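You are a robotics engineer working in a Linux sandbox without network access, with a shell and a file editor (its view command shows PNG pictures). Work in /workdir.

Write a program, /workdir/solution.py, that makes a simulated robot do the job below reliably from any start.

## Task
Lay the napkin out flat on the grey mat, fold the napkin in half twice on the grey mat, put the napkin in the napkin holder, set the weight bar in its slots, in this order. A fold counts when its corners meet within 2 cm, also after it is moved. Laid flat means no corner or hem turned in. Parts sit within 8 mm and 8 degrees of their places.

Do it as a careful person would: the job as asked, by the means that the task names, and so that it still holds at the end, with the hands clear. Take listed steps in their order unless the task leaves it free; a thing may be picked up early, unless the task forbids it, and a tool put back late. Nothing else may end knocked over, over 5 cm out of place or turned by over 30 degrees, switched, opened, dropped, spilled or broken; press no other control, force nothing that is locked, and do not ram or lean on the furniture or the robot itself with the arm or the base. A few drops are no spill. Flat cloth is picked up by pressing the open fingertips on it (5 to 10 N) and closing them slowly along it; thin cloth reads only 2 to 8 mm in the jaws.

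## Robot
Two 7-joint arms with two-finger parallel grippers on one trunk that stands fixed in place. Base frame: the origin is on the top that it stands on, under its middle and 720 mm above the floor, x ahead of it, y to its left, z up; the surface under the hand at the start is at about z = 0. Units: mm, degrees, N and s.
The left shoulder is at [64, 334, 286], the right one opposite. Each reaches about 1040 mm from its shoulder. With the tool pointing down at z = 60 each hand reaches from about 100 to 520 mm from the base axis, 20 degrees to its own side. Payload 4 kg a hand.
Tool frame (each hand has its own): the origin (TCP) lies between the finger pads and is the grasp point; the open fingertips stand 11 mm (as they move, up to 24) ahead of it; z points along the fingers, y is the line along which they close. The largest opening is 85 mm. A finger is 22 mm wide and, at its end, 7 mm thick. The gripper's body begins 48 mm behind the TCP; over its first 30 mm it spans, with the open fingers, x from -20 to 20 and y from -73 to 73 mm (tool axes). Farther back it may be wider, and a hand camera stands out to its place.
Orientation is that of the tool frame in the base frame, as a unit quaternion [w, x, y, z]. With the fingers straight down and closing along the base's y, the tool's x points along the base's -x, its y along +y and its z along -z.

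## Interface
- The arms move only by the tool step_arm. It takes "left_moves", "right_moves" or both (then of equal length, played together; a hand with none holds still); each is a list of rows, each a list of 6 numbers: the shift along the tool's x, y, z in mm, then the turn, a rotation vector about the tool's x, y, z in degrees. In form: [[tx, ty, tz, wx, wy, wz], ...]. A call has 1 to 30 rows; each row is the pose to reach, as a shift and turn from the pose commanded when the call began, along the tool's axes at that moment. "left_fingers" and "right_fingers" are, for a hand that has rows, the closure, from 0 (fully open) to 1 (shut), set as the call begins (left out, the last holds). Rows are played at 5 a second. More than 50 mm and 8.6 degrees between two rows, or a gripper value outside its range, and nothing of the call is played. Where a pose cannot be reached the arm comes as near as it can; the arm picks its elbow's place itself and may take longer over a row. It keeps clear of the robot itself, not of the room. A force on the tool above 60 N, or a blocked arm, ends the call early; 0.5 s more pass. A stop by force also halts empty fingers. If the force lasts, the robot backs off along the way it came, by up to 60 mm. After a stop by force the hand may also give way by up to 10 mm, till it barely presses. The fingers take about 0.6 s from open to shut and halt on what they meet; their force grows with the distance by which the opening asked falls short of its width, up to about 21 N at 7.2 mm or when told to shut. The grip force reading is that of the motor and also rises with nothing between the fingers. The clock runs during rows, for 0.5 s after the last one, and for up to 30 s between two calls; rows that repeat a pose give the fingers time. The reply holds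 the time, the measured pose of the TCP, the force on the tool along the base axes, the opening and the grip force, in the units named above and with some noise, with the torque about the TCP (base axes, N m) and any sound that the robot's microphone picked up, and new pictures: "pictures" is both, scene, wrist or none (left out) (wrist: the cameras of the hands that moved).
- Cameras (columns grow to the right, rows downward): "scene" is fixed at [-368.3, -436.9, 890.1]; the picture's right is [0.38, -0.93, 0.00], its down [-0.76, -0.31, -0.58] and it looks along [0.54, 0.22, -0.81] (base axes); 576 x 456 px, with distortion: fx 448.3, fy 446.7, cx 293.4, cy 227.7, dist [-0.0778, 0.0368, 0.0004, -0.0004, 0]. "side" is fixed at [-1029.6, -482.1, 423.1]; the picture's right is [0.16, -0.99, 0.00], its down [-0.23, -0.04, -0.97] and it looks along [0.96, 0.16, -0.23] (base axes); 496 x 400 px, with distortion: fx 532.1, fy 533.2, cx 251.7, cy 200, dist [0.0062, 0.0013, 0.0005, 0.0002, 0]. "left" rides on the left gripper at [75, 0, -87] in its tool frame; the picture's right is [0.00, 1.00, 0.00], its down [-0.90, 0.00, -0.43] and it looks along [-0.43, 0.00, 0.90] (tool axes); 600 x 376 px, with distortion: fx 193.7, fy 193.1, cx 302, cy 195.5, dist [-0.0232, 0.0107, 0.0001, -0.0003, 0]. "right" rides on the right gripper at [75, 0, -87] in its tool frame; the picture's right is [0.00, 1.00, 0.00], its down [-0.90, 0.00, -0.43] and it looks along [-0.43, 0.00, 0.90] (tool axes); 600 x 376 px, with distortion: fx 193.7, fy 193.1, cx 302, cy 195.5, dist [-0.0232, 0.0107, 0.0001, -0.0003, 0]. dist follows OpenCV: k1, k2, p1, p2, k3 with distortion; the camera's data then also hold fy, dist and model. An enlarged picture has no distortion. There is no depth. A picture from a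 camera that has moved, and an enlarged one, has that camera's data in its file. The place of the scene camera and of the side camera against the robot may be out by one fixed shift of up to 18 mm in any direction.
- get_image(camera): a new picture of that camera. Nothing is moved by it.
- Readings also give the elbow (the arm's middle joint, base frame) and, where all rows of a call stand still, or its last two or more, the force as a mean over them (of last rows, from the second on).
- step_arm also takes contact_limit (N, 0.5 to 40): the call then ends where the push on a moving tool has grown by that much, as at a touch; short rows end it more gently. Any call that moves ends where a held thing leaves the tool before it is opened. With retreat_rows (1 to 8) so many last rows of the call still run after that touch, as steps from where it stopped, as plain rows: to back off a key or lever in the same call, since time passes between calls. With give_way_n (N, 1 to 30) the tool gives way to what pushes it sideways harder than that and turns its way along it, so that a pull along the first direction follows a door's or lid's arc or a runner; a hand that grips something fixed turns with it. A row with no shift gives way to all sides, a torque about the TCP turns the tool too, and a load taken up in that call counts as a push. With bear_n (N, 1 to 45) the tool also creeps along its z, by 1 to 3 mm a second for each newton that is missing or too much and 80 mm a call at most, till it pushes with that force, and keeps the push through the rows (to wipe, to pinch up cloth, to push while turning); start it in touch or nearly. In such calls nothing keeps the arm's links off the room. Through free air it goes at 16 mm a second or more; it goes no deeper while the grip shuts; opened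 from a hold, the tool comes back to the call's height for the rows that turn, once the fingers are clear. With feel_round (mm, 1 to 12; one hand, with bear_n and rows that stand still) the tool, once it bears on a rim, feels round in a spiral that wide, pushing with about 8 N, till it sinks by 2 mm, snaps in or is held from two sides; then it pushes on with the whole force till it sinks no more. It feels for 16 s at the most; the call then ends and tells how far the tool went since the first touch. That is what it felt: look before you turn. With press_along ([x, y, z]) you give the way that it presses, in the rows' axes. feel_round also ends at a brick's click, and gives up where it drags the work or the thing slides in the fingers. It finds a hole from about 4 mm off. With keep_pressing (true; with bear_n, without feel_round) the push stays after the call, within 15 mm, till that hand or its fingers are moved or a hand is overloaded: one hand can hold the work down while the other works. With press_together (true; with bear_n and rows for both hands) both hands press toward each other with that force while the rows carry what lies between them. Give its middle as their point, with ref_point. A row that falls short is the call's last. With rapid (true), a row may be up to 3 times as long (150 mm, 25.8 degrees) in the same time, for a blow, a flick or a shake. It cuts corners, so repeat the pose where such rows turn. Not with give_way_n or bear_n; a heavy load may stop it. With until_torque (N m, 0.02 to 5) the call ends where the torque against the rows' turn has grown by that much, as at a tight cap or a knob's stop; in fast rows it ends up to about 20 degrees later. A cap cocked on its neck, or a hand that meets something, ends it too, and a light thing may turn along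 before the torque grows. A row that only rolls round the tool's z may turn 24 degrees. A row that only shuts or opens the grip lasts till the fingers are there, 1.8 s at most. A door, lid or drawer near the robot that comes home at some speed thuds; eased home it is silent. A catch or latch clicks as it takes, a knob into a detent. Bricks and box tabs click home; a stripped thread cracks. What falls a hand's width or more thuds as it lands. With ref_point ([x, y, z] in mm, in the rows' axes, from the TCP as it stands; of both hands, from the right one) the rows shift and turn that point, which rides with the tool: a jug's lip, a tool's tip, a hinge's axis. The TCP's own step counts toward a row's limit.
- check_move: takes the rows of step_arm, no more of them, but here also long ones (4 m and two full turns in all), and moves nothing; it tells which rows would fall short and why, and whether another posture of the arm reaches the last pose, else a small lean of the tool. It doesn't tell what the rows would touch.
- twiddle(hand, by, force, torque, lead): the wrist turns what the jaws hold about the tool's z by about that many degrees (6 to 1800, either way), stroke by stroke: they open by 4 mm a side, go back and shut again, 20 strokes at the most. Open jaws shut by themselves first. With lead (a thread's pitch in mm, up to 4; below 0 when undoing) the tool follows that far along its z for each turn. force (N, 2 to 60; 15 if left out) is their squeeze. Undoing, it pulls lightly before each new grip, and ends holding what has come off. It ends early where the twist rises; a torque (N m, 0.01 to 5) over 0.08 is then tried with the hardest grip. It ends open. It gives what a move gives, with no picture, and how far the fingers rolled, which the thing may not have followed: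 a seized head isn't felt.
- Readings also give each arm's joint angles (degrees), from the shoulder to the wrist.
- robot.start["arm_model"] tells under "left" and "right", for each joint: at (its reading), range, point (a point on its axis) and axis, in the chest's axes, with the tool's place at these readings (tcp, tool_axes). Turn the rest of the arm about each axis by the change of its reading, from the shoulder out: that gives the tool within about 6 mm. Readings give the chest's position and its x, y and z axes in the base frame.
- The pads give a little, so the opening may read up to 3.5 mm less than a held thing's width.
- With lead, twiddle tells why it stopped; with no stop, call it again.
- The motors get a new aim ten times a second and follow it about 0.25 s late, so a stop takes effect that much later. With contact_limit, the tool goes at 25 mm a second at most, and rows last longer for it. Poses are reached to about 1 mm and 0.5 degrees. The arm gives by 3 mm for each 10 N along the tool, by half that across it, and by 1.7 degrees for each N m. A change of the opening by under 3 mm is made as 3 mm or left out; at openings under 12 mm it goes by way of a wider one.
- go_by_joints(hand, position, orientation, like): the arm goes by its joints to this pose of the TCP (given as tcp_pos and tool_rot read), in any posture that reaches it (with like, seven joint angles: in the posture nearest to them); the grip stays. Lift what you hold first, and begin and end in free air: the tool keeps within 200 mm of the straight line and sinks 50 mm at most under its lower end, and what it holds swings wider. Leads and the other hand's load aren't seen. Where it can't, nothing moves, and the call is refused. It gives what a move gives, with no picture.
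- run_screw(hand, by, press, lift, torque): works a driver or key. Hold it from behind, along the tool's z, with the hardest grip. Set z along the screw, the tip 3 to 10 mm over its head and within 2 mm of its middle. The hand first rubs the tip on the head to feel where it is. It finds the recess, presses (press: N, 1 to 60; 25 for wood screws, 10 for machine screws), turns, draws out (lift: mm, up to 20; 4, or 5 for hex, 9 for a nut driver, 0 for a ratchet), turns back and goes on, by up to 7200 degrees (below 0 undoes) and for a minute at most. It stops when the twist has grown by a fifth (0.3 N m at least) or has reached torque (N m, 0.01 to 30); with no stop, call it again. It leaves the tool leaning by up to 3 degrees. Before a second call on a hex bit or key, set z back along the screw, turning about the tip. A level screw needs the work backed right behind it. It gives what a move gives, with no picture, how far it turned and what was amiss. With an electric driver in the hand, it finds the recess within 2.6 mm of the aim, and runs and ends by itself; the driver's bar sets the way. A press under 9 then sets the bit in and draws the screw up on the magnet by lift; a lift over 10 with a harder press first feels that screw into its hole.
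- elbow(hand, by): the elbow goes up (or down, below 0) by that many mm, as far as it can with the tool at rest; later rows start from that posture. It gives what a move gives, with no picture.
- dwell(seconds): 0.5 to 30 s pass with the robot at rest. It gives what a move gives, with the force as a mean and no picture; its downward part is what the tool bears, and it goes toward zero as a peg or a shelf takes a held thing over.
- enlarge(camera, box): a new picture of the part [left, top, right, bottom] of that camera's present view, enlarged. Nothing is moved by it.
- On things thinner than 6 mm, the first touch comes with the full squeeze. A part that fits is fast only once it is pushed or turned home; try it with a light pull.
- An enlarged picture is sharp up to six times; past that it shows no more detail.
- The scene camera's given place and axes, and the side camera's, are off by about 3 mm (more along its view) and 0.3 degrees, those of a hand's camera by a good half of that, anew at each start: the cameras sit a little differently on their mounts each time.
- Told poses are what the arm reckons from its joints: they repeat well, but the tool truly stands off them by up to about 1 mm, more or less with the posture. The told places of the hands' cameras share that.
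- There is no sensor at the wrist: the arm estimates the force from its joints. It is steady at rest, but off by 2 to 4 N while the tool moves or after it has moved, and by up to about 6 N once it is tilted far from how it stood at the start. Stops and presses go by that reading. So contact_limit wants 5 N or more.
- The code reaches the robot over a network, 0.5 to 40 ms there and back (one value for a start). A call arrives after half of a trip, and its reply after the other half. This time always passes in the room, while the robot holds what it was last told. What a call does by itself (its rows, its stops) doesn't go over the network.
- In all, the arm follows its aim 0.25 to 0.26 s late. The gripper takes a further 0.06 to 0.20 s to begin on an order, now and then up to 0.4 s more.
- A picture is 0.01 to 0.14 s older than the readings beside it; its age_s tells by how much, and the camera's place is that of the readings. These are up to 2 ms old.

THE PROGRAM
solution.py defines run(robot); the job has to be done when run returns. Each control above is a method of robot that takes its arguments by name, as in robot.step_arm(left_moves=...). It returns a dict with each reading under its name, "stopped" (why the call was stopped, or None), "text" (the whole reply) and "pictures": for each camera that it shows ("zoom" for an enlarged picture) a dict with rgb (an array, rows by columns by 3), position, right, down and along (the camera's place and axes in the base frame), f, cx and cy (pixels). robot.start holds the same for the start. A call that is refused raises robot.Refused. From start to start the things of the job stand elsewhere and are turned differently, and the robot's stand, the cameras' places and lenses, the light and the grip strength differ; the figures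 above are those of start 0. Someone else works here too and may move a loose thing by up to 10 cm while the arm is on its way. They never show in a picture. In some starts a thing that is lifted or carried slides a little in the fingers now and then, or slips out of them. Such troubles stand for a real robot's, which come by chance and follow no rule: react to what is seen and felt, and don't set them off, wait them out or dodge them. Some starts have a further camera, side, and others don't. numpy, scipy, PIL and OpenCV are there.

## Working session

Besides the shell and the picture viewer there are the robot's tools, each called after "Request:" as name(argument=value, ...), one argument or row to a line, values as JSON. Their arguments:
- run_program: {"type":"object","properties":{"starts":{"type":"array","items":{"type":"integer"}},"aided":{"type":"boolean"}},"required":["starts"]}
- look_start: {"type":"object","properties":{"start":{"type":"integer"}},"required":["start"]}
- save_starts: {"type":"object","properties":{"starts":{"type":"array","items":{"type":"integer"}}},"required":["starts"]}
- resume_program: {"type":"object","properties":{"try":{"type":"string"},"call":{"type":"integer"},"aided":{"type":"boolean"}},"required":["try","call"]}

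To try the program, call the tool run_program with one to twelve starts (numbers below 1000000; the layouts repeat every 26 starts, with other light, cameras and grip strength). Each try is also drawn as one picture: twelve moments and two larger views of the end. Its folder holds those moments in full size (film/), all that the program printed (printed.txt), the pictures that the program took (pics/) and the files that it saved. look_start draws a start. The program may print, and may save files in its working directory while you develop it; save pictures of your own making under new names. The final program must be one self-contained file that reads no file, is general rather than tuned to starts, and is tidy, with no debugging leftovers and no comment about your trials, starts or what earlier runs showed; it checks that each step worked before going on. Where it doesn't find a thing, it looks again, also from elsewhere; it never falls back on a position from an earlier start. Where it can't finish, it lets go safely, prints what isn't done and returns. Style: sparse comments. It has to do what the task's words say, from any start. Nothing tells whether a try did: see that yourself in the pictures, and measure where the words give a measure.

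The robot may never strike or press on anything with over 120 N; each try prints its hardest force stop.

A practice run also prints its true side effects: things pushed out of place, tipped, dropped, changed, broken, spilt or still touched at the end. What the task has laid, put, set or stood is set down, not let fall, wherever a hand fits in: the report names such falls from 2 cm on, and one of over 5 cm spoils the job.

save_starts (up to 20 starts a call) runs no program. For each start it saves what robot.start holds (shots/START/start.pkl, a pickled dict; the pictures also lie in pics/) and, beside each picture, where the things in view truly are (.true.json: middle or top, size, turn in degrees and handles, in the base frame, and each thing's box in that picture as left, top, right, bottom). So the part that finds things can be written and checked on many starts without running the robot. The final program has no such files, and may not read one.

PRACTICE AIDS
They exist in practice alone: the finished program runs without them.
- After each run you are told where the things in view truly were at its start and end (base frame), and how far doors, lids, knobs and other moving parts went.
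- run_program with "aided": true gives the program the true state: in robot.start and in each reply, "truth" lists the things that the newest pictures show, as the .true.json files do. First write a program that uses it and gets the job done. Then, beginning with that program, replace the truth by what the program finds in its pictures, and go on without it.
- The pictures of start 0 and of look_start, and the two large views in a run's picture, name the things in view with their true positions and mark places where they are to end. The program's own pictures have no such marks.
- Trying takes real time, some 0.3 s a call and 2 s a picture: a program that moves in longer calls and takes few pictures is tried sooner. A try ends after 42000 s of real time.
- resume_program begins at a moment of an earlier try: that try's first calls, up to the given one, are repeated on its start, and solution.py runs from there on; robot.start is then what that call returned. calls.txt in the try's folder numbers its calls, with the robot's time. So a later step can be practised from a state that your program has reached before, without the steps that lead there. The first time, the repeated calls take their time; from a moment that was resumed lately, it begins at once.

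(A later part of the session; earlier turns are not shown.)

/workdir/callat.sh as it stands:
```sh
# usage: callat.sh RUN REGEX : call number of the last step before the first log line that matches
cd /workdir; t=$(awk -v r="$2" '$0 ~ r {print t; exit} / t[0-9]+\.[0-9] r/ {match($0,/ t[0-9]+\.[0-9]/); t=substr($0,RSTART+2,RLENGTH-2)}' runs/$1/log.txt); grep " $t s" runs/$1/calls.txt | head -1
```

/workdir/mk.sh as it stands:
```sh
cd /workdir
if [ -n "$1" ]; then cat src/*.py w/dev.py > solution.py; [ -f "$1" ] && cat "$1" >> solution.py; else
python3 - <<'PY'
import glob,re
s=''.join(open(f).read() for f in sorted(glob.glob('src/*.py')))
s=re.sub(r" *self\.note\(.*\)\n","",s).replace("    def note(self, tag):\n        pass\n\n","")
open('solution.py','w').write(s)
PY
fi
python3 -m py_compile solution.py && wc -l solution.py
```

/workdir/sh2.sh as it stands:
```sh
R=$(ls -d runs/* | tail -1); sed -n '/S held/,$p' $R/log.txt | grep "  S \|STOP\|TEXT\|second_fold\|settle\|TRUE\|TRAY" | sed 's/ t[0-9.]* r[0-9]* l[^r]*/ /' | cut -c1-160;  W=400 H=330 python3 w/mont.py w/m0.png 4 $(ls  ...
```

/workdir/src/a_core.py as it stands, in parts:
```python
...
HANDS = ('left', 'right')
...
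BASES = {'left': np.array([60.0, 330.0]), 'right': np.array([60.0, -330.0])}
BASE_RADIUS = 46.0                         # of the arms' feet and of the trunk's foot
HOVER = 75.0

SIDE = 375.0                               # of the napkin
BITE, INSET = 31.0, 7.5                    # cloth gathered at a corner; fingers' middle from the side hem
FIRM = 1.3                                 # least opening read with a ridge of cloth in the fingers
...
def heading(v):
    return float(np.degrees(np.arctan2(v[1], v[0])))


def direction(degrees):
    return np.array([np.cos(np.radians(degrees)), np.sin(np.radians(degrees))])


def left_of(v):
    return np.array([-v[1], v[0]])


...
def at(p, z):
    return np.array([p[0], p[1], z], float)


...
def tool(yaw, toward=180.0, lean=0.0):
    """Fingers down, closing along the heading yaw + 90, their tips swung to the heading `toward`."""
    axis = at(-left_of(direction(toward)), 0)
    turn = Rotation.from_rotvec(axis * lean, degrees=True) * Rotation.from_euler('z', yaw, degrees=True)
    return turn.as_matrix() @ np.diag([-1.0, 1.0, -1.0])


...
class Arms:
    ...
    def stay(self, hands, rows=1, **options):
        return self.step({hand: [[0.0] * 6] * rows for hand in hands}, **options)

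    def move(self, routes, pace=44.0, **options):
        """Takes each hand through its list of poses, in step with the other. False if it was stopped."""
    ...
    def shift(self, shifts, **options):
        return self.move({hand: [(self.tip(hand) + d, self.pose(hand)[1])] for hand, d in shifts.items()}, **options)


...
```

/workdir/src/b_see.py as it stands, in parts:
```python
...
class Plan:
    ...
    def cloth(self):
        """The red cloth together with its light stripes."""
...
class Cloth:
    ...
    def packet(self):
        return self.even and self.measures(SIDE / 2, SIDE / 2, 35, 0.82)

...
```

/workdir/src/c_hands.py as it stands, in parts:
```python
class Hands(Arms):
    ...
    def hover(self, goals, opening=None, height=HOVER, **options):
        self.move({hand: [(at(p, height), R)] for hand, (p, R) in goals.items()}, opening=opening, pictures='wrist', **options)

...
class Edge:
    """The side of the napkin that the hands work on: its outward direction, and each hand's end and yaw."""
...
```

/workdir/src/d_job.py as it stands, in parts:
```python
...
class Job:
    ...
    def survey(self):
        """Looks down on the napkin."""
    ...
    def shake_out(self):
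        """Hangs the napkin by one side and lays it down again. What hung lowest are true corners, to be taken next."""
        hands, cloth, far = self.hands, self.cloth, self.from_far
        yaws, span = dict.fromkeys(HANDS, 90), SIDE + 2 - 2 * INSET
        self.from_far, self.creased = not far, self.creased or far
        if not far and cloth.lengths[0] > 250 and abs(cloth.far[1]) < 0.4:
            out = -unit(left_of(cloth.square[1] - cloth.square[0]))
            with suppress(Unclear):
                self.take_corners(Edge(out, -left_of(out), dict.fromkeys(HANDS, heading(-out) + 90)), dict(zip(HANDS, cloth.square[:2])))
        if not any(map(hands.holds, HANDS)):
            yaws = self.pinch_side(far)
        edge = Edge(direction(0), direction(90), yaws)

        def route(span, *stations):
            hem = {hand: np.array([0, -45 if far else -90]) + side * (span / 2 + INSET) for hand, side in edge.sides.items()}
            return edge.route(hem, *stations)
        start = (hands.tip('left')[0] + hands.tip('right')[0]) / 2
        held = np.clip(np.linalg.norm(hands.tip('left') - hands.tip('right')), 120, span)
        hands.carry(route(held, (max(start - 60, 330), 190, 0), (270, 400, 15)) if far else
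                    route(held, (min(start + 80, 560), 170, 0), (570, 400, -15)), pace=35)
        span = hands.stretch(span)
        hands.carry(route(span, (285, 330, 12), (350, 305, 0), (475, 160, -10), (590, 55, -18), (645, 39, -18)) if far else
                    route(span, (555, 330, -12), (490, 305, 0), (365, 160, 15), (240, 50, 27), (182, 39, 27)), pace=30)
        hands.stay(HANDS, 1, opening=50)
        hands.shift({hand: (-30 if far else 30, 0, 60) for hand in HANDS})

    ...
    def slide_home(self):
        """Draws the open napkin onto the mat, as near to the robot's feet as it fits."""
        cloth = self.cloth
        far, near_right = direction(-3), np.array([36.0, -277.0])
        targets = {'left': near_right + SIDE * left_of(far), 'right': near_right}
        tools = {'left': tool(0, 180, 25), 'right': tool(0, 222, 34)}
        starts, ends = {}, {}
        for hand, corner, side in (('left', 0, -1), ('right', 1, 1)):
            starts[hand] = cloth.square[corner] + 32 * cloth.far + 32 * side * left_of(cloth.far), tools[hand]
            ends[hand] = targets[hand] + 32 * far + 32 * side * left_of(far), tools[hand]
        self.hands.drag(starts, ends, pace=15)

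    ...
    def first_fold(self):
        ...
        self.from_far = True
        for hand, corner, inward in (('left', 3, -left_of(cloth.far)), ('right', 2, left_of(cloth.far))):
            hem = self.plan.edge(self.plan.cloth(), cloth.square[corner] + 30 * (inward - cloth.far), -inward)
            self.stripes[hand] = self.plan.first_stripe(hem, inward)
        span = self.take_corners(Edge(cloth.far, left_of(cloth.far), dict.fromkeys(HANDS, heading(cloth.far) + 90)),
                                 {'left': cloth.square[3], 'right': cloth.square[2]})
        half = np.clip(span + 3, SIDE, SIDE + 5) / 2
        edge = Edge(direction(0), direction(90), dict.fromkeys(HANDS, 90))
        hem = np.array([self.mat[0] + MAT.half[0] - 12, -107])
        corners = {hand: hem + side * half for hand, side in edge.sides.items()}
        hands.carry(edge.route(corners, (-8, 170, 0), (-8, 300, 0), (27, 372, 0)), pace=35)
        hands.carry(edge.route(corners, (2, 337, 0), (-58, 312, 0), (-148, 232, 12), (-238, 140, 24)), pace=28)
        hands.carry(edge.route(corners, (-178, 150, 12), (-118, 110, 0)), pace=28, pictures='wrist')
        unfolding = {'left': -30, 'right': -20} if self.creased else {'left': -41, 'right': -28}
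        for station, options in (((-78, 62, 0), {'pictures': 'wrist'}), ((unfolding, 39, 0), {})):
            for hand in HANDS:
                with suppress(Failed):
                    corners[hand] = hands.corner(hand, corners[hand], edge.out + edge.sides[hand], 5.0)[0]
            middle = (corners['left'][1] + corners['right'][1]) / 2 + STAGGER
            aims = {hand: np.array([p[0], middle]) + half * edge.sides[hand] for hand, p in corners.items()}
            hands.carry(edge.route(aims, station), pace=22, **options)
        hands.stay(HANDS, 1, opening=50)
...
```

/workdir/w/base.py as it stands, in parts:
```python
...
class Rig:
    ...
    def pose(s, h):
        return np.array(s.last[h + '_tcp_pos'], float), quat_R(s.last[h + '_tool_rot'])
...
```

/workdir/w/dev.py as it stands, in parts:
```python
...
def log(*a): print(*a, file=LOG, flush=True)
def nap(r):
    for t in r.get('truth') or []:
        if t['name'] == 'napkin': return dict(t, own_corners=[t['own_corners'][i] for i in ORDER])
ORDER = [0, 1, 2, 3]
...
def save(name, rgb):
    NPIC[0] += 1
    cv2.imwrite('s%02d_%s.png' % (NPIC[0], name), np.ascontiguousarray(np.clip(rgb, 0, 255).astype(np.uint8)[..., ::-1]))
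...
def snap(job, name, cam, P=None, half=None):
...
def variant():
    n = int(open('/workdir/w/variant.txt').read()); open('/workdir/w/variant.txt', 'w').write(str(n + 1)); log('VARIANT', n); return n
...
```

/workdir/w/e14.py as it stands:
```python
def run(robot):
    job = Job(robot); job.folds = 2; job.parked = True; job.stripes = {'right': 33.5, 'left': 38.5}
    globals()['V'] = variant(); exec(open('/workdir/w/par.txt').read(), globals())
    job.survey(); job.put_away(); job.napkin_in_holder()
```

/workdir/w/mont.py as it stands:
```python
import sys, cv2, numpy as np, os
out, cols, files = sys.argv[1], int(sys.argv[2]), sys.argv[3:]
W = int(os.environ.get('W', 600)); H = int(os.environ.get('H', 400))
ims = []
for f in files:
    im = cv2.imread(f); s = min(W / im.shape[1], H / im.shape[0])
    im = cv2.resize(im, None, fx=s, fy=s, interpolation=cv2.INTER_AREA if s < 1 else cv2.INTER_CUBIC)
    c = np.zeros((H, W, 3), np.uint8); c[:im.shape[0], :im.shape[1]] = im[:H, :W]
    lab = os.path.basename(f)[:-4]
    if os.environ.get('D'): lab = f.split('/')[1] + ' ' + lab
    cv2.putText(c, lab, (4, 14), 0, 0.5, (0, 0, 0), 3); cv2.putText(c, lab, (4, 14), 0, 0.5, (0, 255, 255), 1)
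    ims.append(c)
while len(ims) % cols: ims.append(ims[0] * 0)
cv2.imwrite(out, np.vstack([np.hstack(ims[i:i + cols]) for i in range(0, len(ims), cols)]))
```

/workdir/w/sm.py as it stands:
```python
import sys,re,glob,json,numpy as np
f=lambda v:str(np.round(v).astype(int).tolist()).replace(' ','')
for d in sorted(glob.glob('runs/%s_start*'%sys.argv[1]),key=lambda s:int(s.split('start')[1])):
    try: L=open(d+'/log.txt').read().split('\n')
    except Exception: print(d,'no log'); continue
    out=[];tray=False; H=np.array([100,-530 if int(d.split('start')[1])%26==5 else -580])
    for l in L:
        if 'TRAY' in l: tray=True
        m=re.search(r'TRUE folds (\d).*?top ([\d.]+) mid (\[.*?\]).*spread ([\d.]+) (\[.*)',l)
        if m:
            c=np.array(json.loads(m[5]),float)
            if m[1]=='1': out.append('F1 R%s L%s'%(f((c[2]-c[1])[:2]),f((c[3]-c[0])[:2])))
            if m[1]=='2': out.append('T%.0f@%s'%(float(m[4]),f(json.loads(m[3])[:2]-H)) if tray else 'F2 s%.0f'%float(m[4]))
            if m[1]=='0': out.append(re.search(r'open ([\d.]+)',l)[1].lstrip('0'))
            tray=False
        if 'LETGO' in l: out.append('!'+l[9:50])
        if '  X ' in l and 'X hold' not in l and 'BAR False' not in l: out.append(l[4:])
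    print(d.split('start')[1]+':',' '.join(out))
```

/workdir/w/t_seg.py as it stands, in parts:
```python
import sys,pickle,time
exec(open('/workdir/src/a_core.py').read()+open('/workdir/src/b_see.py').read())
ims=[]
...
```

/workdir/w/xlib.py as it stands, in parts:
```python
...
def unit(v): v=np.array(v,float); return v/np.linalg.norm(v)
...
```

```bash
cd /workdir && cp -r src w/src_186 && python3 - <<'EOF'
def sub(f,a,b):
    s=open(f).read(); assert s.count(a)==1,(f,a,s.count(a)); open(f,'w').write(s.replace(a,b))
J='src/d_job.py'; A='src/a_core.py'
sub(A,"BASE_RADIUS = 46.0                         # of the arms' feet and of the trunk's foot\n","FOOT = 46.0                                # radius of the arms' feet and of the trunk's foot\n")
sub(A,"BITE, INSET =","ASKEW = -5.0                               # turned so, most of the open napkin fits on the mat beside the feet\nBITE, INSET =")
sub(J,'''        edge = Edge(direction(0), direction(90), yaws)

        def route(span, *stations):
            hem = {hand: np.array([0, -45 if far else -90]) + side''','''        turn, origin = (0, np.array([0, -45])) if far else (ASKEW, np.array([17, -94]))
        edge = Edge(direction(turn), direction(turn + 90), {hand: yaw + turn for hand, yaw in yaws.items()})

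        def route(span, *stations):
            hem = {hand: origin + side''')
sub(J,'''        far, near_right = direction(-3), np.array([36.0, -277.0])
''','''        far = direction(ASKEW - 1)
        near_right = (FOOT + 3) * far + (BASES['right'] @ left_of(far) + FOOT + 1) * left_of(far)
''')
sub(J,"cloth.square[corner] + 32 * cloth.far + 32 * side * left_of(cloth.far)","cloth.square[corner] + 40 * cloth.far + 32 * side * left_of(cloth.far)")
sub(J,"targets[hand] + 32 * far + 32 * side * left_of(far)","targets[hand] + 40 * far + 32 * side * left_of(far)")
sub(J,"MAT.half[0] - 12, -107])","MAT.half[0] - 17, -111])")
sub(J,"{'left': -30, 'right': -20} if self.creased","{'left': -35, 'right': -25} if self.creased")
EOF
grep -n "BASE_RADIUS" src/*.py; cat > w/om.py <<'EOF'
import sys,glob,re,json,numpy as np
f=lambda v:str(np.round(v).astype(int).tolist()).replace(' ','')
for d in sorted(glob.glob('runs/%s_start*'%sys.argv[1]),key=lambda s:int(s.split('start')[1])):
    L=open(d+'/log.txt').read().split('\n'); i=[k for k,l in enumerate(L) if 'ORDER' in l]
    if not i: continue
    t=[l for l in L[:i[0]] if 'TRUE folds 0' in l][-1]; c=np.array(json.loads(t.split()[-1]),float)[:,:2]
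    u,v=np.meshgrid(np.linspace(0,1,25),np.linspace(0,1,25)); P=sum(w[...,None]*p for w,p in zip(((1-u)*(1-v),u*(1-v),u*v,(1-u)*v),c))
    ym=130 if int(d.split('start')[1])%26==5 else 80
    cl=[np.linalg.norm(P-b,axis=-1).min()-46 for b in ((0,0),(60,-330))]
    print(d.split('start')[1],f(c),'on %.0f%%'%(100*((P[...,0]<=412)&(P[...,1]<=ym)).mean()),'clear',f(cl),re.search(r'open \S+ top \S+',t)[0],'shear',[l.split()[1] for l in L[:i[0]+2] if 'SHEAR' in l])
EOF
python3 w/om.py 185 | head -4; sh mk.sh dev
```

```text
112 [[48,101],[34,-273],[407,-281],[422,94]] on 91% clear [-1,11] open 0.98 top 5.0 shear ['5.1', '-7.8', '-7.0']
113 [[53,91],[49,-279],[421,-276],[424,101]] on 90% clear [6,5] open 0.98 top 5.0 shear ['4.1', '-9.4', '-10.0']
114 [[52,91],[42,-281],[413,-282],[424,92]] on 92% clear [4,3] open 0.97 top 5.0 shear ['3.5', '-10.9', '-10.5']
115 [[58,93],[44,-280],[416,-290],[431,87]] on 91% clear [9,4] open 0.99 top 4.0 shear ['2.6', '-5.4', '-6.4']
1411 solution.py
```

Request:
run_program(
  starts=[136,137,138,139,140,141,142,143],
  aided=true,
)

```text
start 136: the program ran to its end; ended at 339 s after 164 calls; force stops 0; side effects: none; picture: runs/187_start136/film.png
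truly, at the start (base frame, mm): napkin middle [223.0, -140.0, 10.0], its own corners [[77.0, 4.0, 1.0], [87.0, -268.0, 1.0], [228.0, -286.0, 1.0], [293.0, 24.0, 1.0]], 55% lying open; grey mat top [182.0, -180.0, 0.0], turned -90.0 degrees; napkin holder top [100.0, -580.0, 4.0], turned -90.0 degrees; weight bar middle [298.0, -495.0, 17.0], turned -94.0 degrees; napkin holder middle [100.0, -580.0, 21.0], turned -90.0 degrees
truly, at the end (base frame, mm): napkin middle [98.0, -576.0, 9.0], its own corners [[194.0, -659.0, 5.0], [185.0, -656.0, 10.0], [187.0, -667.0, 12.0], [190.0, -668.0, 5.0]], 25% lying open; grey mat top [182.0, -180.0, 0.0], turned -90.0 degrees; napkin holder top [100.0, -580.0, 4.0], turned -90.0 degrees; weight bar middle [99.0, -579.0, 35.0], turned -90.0 degrees; napkin holder middle [100.0, -580.0, 21.0], turned -90.0 degrees

start 137: the program ran to its end; ended at 380 s after 193 calls; force stops 0; side effects: none; picture: runs/187_start137/film.png
truly, at the start (base frame, mm): napkin middle [267.0, -108.0, 11.0], its own corners [[80.0, -24.0, 1.0], [197.0, -272.0, 1.0], [341.0, -230.0, 4.0], [317.0, 104.0, 4.0]], 58% lying open; grey mat top [182.0, -180.0, 0.0], turned -90.0 degrees; napkin holder top [100.0, -580.0, 4.0], turned -90.0 degrees; weight bar middle [271.0, -450.0, 17.0], turned -79.0 degrees; napkin holder middle [100.0, -580.0, 21.0], turned -90.0 degrees
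truly, at the end (base frame, mm): napkin middle [92.0, -581.0, 8.0], its own corners [[180.0, -673.0, 5.0], [174.0, -669.0, 10.0], [180.0, -674.0, 10.0], [182.0, -677.0, 6.0]], 26% lying open; grey mat top [182.0, -180.0, 0.0], turned -90.0 degrees; napkin holder top [100.0, -580.0, 4.0], turned -90.0 degrees; weight bar middle [100.0, -581.0, 35.0], turned -90.0 degrees; napkin holder middle [100.0, -580.0, 21.0], turned -90.0 degrees

start 138: the program ran to its end; ended at 339 s after 165 calls; force stops 0; side effects: none; picture: runs/187_start138/film.png
truly, at the start (base frame, mm): napkin middle [208.0, -118.0, 11.0], its own corners [[108.0, 52.0, 1.0], [57.0, -217.0, 1.0], [187.0, -249.0, 6.0], [298.0, 14.0, 1.0]], 52% lying open; grey mat top [182.0, -180.0, 0.0], turned -90.0 degrees; napkin holder top [100.0, -580.0, 4.0], turned -90.0 degrees; weight bar middle [275.0, -477.0, 17.0], turned -91.0 degrees
truly, at the end (base frame, mm): napkin middle [96.0, -577.0, 8.0], its own corners [[187.0, -666.0, 5.0], [176.0, -664.0, 11.0], [188.0, -665.0, 12.0], [189.0, -672.0, 5.0]], 26% lying open; grey mat top [182.0, -180.0, 0.0], turned -90.0 degrees; napkin holder top [100.0, -580.0, 4.0], turned -90.0 degrees; weight bar middle [100.0, -581.0, 35.0], turned -90.0 degrees; napkin holder middle [100.0, -580.0, 21.0], turned -90.0 degrees

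start 139: the program ran to its end; ended at 432 s after 227 calls; force stops 0; side effects: none; picture: runs/187_start139/film.png
truly, at the start (base frame, mm): napkin middle [263.0, -126.0, 12.0], its own corners [[169.0, 49.0, 1.0], [106.0, -214.0, 1.0], [229.0, -245.0, 19.0], [394.0, 11.0, 32.0]], 51% lying open; grey mat top [182.0, -180.0, 0.0], turned -90.0 degrees; napkin holder top [100.0, -580.0, 4.0], turned -90.0 degrees; weight bar middle [274.0, -534.0, 17.0], turned -89.0 degrees; napkin holder middle [100.0, -580.0, 21.0], turned -90.0 degrees
truly, at the end (base frame, mm): napkin middle [74.0, -587.0, 8.0], its own corners [[164.0, -679.0, 7.0], [67.0, -668.0, 16.0], [94.0, -678.0, 13.0], [164.0, -688.0, 5.0]], 25% lying open; grey mat top [182.0, -180.0, 0.0], turned -90.0 degrees; napkin holder top [100.0, -580.0, 4.0], turned -90.0 degrees; weight bar middle [99.0, -581.0, 35.0], turned -90.0 degrees; napkin holder middle [100.0, -580.0, 21.0], turned -90.0 degrees

start 140: the program ran to its end; ended at 396 s after 197 calls; force stops 0; side effects: none; picture: runs/187_start140/film.png
truly, at the start (base frame, mm): napkin middle [213.0, -107.0, 10.0], its own corners [[58.0, 20.0, 1.0], [100.0, -248.0, 1.0], [217.0, -226.0, 25.0], [264.0, 46.0, 2.0]], 54% lying open; grey mat top [182.0, -180.0, 0.0], turned -90.0 degrees; napkin holder top [100.0, -580.0, 4.0], turned -90.0 degrees; weight bar middle [275.0, -670.0, 17.0], turned 80.0 degrees; napkin holder middle [100.0, -580.0, 21.0], turned -90.0 degrees
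truly, at the end (base frame, mm): napkin middle [99.0, -579.0, 8.0], its own corners [[190.0, -667.0, 5.0], [182.0, -662.0, 11.0], [191.0, -664.0, 11.0], [193.0, -671.0, 5.0]], 26% lying open; grey mat top [182.0, -180.0, 0.0], turned -90.0 degrees; napkin holder top [100.0, -580.0, 4.0], turned -90.0 degrees; weight bar middle [99.0, -581.0, 35.0], turned 90.0 degrees; napkin holder middle [100.0, -580.0, 21.0], turned -90.0 degrees

start 141: the program ran to its end; ended at 342 s after 167 calls; force stops 0; side effects: none; picture: runs/187_start141/film.png
truly, at the start (base frame, mm): napkin middle [199.0, -152.0, 10.0], its own corners [[139.0, 38.0, 1.0], [30.0, -213.0, 1.0], [144.0, -271.0, 18.0], [402.0, -52.0, 21.0]], 54% lying open; grey mat top [182.0, -180.0, 0.0], turned -90.0 degrees; napkin holder top [100.0, -580.0, 4.0], turned -90.0 degrees; weight bar middle [298.0, -572.0, 17.0], turned -77.0 degrees; napkin holder middle [100.0, -580.0, 21.0], turned -90.0 degrees
truly, at the end (base frame, mm): napkin middle [101.0, -580.0, 8.0], its own corners [[195.0, -663.0, 5.0], [189.0, -662.0, 11.0], [203.0, -657.0, 11.0], [205.0, -664.0, 6.0]], 27% lying open; grey mat top [182.0, -180.0, 0.0], turned -90.0 degrees; napkin holder top [100.0, -580.0, 4.0], turned -90.0 degrees; weight bar middle [99.0, -578.0, 35.0], turned -90.0 degrees; napkin holder middle [100.0, -580.0, 21.0], turned -90.0 degrees

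start 142: the program ran to its end; ended at 348 s after 175 calls; force stops 0; side effects: none; picture: runs/187_start142/film.png
truly, at the start (base frame, mm): napkin middle [193.0, -150.0, 11.0], its own corners [[129.0, 37.0, 1.0], [25.0, -216.0, 1.0], [153.0, -303.0, 2.0], [294.0, -48.0, 3.0]], 53% lying open; grey mat top [182.0, -180.0, 0.0], turned -90.0 degrees; napkin holder top [100.0, -580.0, 4.0], turned -90.0 degrees; weight bar middle [278.0, -510.0, 17.0], turned 93.0 degrees; napkin holder middle [100.0, -580.0, 21.0], turned -90.0 degrees
truly, at the end (base frame, mm): napkin middle [102.0, -579.0, 8.0], its own corners [[194.0, -668.0, 5.0], [185.0, -664.0, 12.0], [192.0, -667.0, 12.0], [194.0, -673.0, 5.0]], 25% lying open; grey mat top [182.0, -180.0, 0.0], turned -90.0 degrees; napkin holder top [100.0, -580.0, 4.0], turned -90.0 degrees; weight bar middle [100.0, -581.0, 35.0], turned 90.0 degrees; napkin holder middle [100.0, -580.0, 21.0], turned -90.0 degrees

start 143: the program ran to its end; ended at 413 s after 196 calls; force stops 0; side effects: none; picture: runs/187_start143/film.png
truly, at the start (base frame, mm): napkin middle [233.0, -118.0, 10.0], its own corners [[52.0, -37.0, 1.0], [171.0, -284.0, 1.0], [328.0, -260.0, 4.0], [222.0, 45.0, 1.0]], 53% lying open; napkin holder top [100.0, -580.0, 4.0], turned -90.0 degrees; weight bar middle [298.0, -532.0, 17.0], turned -82.0 degrees; napkin holder middle [100.0, -580.0, 21.0], turned -90.0 degrees
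truly, at the end (base frame, mm): napkin middle [100.0, -580.0, 8.0], its own corners [[192.0, -672.0, 5.0], [184.0, -664.0, 12.0], [190.0, -668.0, 12.0], [190.0, -677.0, 5.0]], 26% lying open; grey mat top [182.0, -180.0, 0.0], turned -90.0 degrees; napkin holder top [100.0, -580.0, 4.0], turned -90.0 degrees; weight bar middle [99.0, -582.0, 35.0], turned -90.0 degrees; napkin holder middle [100.0, -580.0, 21.0], turned -90.0 degrees
```

```bash
cd /workdir; python3 w/om.py 187; python3 w/sm.py 187 | sed 's/ BAR True.*//' | cut -c1-260;  grep "^second_fold\|corner seen" runs/187_start139/log.txt | tail -5 | sed 's/ t[0-9.]* r[0-9]* / /; s/ F\[[^]]*\]//g' | cut -c1-150
```

```text
136 [[58,94],[23,-278],[394,-306],[429,67]] on 96% clear [3,3] open 0.98 top 5.0 shear ['5.5', '-9.5', '-7.3']
137 [[54,92],[33,-281],[406,-297],[427,78]] on 94% clear [3,2] open 0.98 top 6.0 shear ['8.8', '-7.6', '-5.9']
138 [[58,91],[24,-280],[395,-305],[429,69]] on 96% clear [4,2] open 0.98 top 5.0 shear ['4.5', '-12.0', '-10.4']
139 [[57,92],[20,-281],[391,-312],[429,62]] on 96% clear [2,0] open 0.98 top 5.0 shear ['3.8', '-8.4', '-6.8']
140 [[62,89],[25,-279],[396,-308],[434,65]] on 96% clear [7,3] open 0.97 top 4.0 shear ['4.7', '-11.6', '-11.0']
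141 [[64,92],[34,-281],[404,-305],[436,70]] on 94% clear [11,1] open 0.98 top 4.0 shear ['4.8', '-9.4', '-7.8']
142 [[58,91],[25,-281],[396,-308],[431,67]] on 96% clear [4,1] open 0.99 top 5.0 shear ['4.0', '-8.4', '-8.4']
143 [[58,91],[30,-284],[399,-307],[430,67]] on 96% clear [5,-2] open 0.98 top 10.0 shear ['7.6', '-8.4', '-5.7']
136: .55 .55 draw .78 near 1.0 .97 .98 F1 R[5,4] L[7,-1] F2 s14 drift 8.5/6.4 T32@[-7,6] T14@[-2,4]
137: .58 !the fingers are empty .58 .58 draw .88 near 1.0 .98 .98 F1 R[13,8] L[3,5] F2 s17 drift 4.3/4.7 T19@[-10,-1] T12@[-8,-1] !the weight bar is not in the fingers
138: .52 .52 draw .74 near 1.0 .97 .98 F1 R[8,7] L[4,3] F2 s13 drift 6.9/6.8 T25@[-7,3] T16@[-4,3]
139: .51 !the fingers are empty .51 .51 draw .76 near 1.0 .98 .98 F1 R[8,5] L[8,2] F2 s90 drift 2.5/0.3 T106@[-29,-5] T105@[-29,-5] T100@[-26,-6] !the fingers are empty
140: .54 !the fingers are empty .54 .54 draw .79 near 1.0 .97 .97 F1 R[5,6] L[4,3] F2 s12 drift 3.0/0.1 T24@[-4,2] T15@[-2,1] !the fingers are empty
141: .54 .54 draw .82 near 1.0 .97 .98 F1 R[6,6] L[5,2] F2 s12 drift 2.4/-2.0 T28@[-6,0] T18@[1,0]
142: .53 !the weight bar is not in the fingers .53 .53 draw .78 near 1.0 .98 .99 F1 R[6,8] L[3,3] F2 s13 drift 4.9/2.2 T27@[-2,0] T14@[2,1]
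143: .53 .53 draw .79 near 1.0 .98 .98 F1 R[10,8] L[2,4] F2 s15 drift 5.4/3.1 T23@[-3,0] T16@[0,0] T16@[1,0] !the weight bar is not in the fingers
  S corner seen [409.3  68.7] true [[401,64,4],[409,64,1]]
second_fold:11   l[243,26,24] w2.0 r[388,29,12] w2.0 | [[401,69,1],[401,42,35],[400,43,36],[410,70,1]] 0.25 50.0
second_fold:1    l[243,26,24] w56.4 r[388,29,19] w24.1 | [[401,68,2],[384,38,47],[385,39,46],[410,69,1]] 0.25 47.0
second_fold:8    l[243,26,24] w56.4 r[388,78,80] w24.1 | [[401,68,2],[399,-21,13],[401,-6,14],[410,69,1]] 0.25 40.0
second_fold:7    l[243,26,24] w56.4 r[469,-201,171] w24.1 | [[401,68,2],[399,-20,13],[401,-6,14],[410,69,1]] 0.25 40.0
```

```bash
cd /workdir && sh callat.sh 187_start139 "^second_fold:1 "; cat > w/e18.py <<'EOF'

def run(robot):
    job = Job(robot); job.folds = 2; job.parked = True; hands = job.hands; hands.shut = dict.fromkeys(HANDS, True)
    V = variant()
    def show(tag, pic=False):
        hands.stay(HANDS, pictures='wrist'); t = nap(hands.now)
        c = np.array(t['own_corners'], float); print(tag, str((c[1:3] - c[0]).astype(int).tolist()).replace(' ', ''), t['top_z'], end='; ')
        if pic:
            save(tag + 'r', hands.now['pictures']['right']['rgb'][60:330, 120:480]); save(tag + 'l', hands.now['pictures']['left']['rgb'][60:330, 120:480])
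            snap(job, tag + 's', 'scene', (330, 10, 20), 130)
    G = dict(globals(), V=V, job=job, hands=hands, show=show)
    exec(open('/workdir/w/par.txt').read(), G)
EOF
cat > w/par.txt <<'EOF'
tip, R = hands.pose('right'); onward = unit(-R[:2, 2]); yaw = heading(onward); base = tip[:2] + 41 * onward
show('held', 1)
hands.shift({'left': (0, 0, 0), 'right': (0, 0, 7)}, opening={'left': 56, 'right': 24}); show('open', 1)
hands.move({'right': [(at(base + 4 * onward, 17), tool(yaw + 90, yaw + 180, 20))]}, pace=15); show('swept', 1)
hands.move({'right': [(at(base + 9 * onward, 80), tool(yaw + 90))]}, pace=15); show('up', 1)
EOF
echo 0 > w/variant.txt; sh mk.sh w/e18.py
```

```text
121 223.4 s step_arm
1423 solution.py
```

Request:
resume_program(
  try="187_start139",
  call=121,
  aided=true,
)

```text
start 139: the program ran to its end; ended at 230 s after 12 calls; force stops 0; side effects: nh napkin is still touched; picture: runs/188_start139/film.png
truly, at the start (base frame, mm): napkin middle [263.0, -126.0, 12.0], its own corners [[169.0, 49.0, 1.0], [106.0, -214.0, 1.0], [229.0, -245.0, 19.0], [394.0, 11.0, 32.0]], 51% lying open; grey mat top [182.0, -180.0, 0.0], turned -90.0 degrees; napkin holder top [100.0, -580.0, 4.0], turned -90.0 degrees; weight bar middle [274.0, -534.0, 17.0], turned -89.0 degrees; napkin holder middle [100.0, -580.0, 21.0], turned -90.0 degrees
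truly, at the end (base frame, mm): napkin middle [314.0, -22.0, 4.0], its own corners [[401.0, 68.0, 2.0], [399.0, -20.0, 13.0], [401.0, -6.0, 14.0], [410.0, 69.0, 1.0]], 25% lying open; grey mat top [182.0, -180.0, 0.0], turned -90.0 degrees; napkin holder top [100.0, -580.0, 4.0], turned -90.0 degrees; weight bar middle [598.0, -571.0, 17.0], turned 90.0 degrees; plate rack leaflet middle [404.0, 120.0, -172.0], turned -90.0 degrees
held [[0,-27,34],[-1,-26,34]] 50.0; open [[-17,-30,45],[-16,-29,43]] 47.0; swept [[-23,-6,18],[-19,-2,18]] 41.0; up [[-2,-88,11],[0,-74,12]] 40.0;
```

```bash
cd /workdir && D=1 W=400 H=300 python3 w/mont.py w/m0.png 3 $(ls runs/188_start139/s[0-9]*.png | sort -V)
```

```text
(no output)
```

View /workdir/w/m0.png

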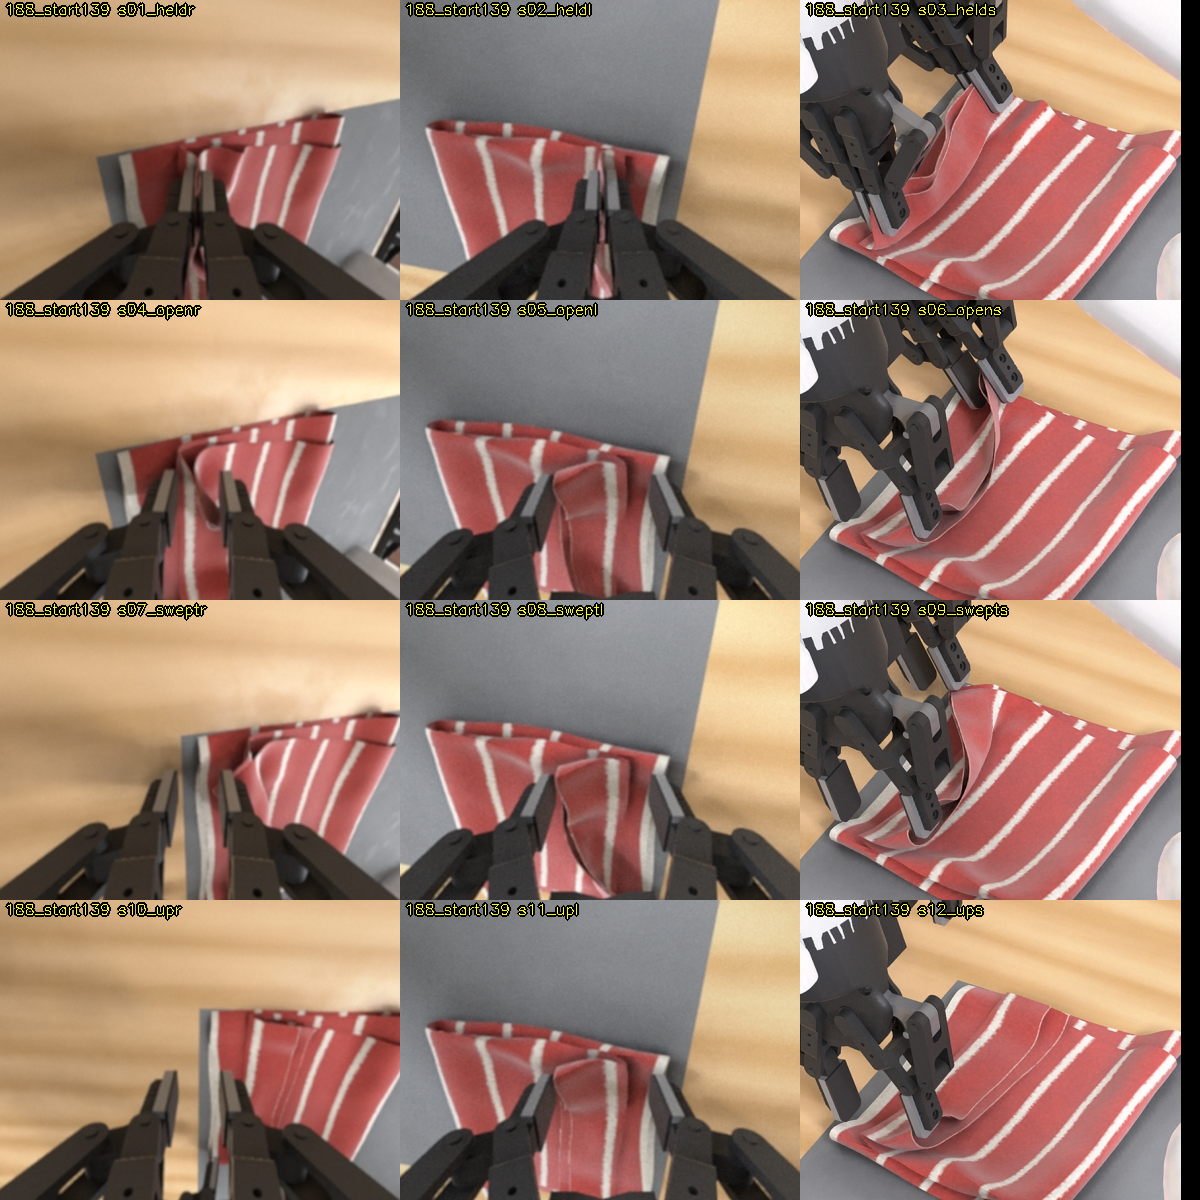

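```bash
cd /workdir && cat > w/par.txt <<'EOF'
tip, R = hands.pose('right'); onward = unit(-R[:2, 2]); yaw = heading(onward); base = tip[:2] + 41 * onward
lt, lR = hands.pose('left')
lo, s0, s1, lz = [(24, 0, 45, 24), (24, 8, 45, 17), (40, 15, 45, 24)][V % 3]
show('held')
hands.shift({'left': at(s0 * onward, 0), 'right': (0, 0, 7)}, opening={'left': lo, 'right': 24}); show('open', 1)
hands.move({'right': [(at(base + 4 * onward, 17), tool(yaw + 90, yaw + 180, 20))], 'left': [(at(lt[:2] + s1 * onward, lz), lR)]}, pace=15); show('swept', 1)
hands.move({'right': [(at(base + 9 * onward, 80), tool(yaw + 90))], 'left': [(at(lt[:2] + (s1 + 5) * onward, 80), lR)]}, pace=15); show('up', 1)
hands.move({'right': [((470, -200, 170), tool(135))]})
c = job.survey(); print(c.lengths.round(), c.packet())
EOF
echo 0 > w/variant.txt
```

```text
(no output)
```

Request:
resume_program(
  try="187_start139",
  call=121,
  aided=true,
)

```text
start 139: the program ran to its end; ended at 243 s after 16 calls; force stops 0; side effects: none; picture: runs/189_start139/film.png
truly, at the start (base frame, mm): napkin middle [263.0, -126.0, 12.0], its own corners [[169.0, 49.0, 1.0], [106.0, -214.0, 1.0], [229.0, -245.0, 19.0], [394.0, 11.0, 32.0]], 51% lying open; grey mat top [182.0, -180.0, 0.0], turned -90.0 degrees; napkin holder top [100.0, -580.0, 4.0], turned -90.0 degrees; weight bar middle [274.0, -534.0, 17.0], turned -89.0 degrees; napkin holder middle [100.0, -580.0, 21.0], turned -90.0 degrees
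truly, at the end (base frame, mm): napkin middle [314.0, -15.0, 4.0], its own corners [[401.0, 68.0, 1.0], [404.0, 72.0, 6.0], [405.0, 80.0, 4.0], [411.0, 69.0, 1.0]], 28% lying open; grey mat top [182.0, -180.0, 0.0], turned -90.0 degrees; napkin holder top [100.0, -580.0, 4.0], turned -90.0 degrees; weight bar middle [598.0, -571.0, 17.0], turned 90.0 degrees; napkin holder middle [100.0, -580.0, 21.0], turned -90.0 degrees
held [[0,-27,34],[-1,-26,34]] 50.0; open [[-14,-26,42],[-13,-26,42]] 52.0; swept [[3,4,4],[4,12,3]] 32.0; up [[3,4,5],[4,12,3]] 21.0; [187. 197. 182. 177.] True
```

Request:
resume_program(
  try="187_start139",
  call=121,
  aided=true,
)

```text
start 139: the program ran to its end; ended at 243 s after 16 calls; force stops 0; side effects: none; picture: runs/190_start139/film.png
truly, at the start (base frame, mm): napkin middle [263.0, -126.0, 12.0], its own corners [[169.0, 49.0, 1.0], [106.0, -214.0, 1.0], [229.0, -245.0, 19.0], [394.0, 11.0, 32.0]], 51% lying open; grey mat top [182.0, -180.0, 0.0], turned -90.0 degrees; napkin holder top [100.0, -580.0, 4.0], turned -90.0 degrees; weight bar middle [274.0, -534.0, 17.0], turned -89.0 degrees; napkin holder middle [100.0, -580.0, 21.0], turned -90.0 degrees
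truly, at the end (base frame, mm): napkin middle [314.0, -15.0, 4.0], its own corners [[401.0, 68.0, 1.0], [406.0, 70.0, 7.0], [405.0, 80.0, 4.0], [411.0, 69.0, 1.0]], 28% lying open; grey mat top [182.0, -180.0, 0.0], turned -90.0 degrees; napkin holder top [100.0, -580.0, 4.0], turned -90.0 degrees; weight bar middle [598.0, -571.0, 17.0], turned 90.0 degrees; napkin holder middle [100.0, -580.0, 21.0], turned -90.0 degrees
held [[0,-27,34],[-1,-26,34]] 50.0; open [[-12,-26,42],[-12,-25,41]] 51.0; swept [[5,2,5],[4,12,3]] 27.0; up [[5,2,6],[4,12,3]] 21.0; [188. 198. 180. 178.] True
```

```bash
cd /workdir && D=1 W=330 H=260 python3 w/mont.py w/m0.png 4 $(for r in 189 190; do ls runs/${r}_start139/s[0-9]*{s,survey}.png | sort -V; done)
```

```text
(no output)
```

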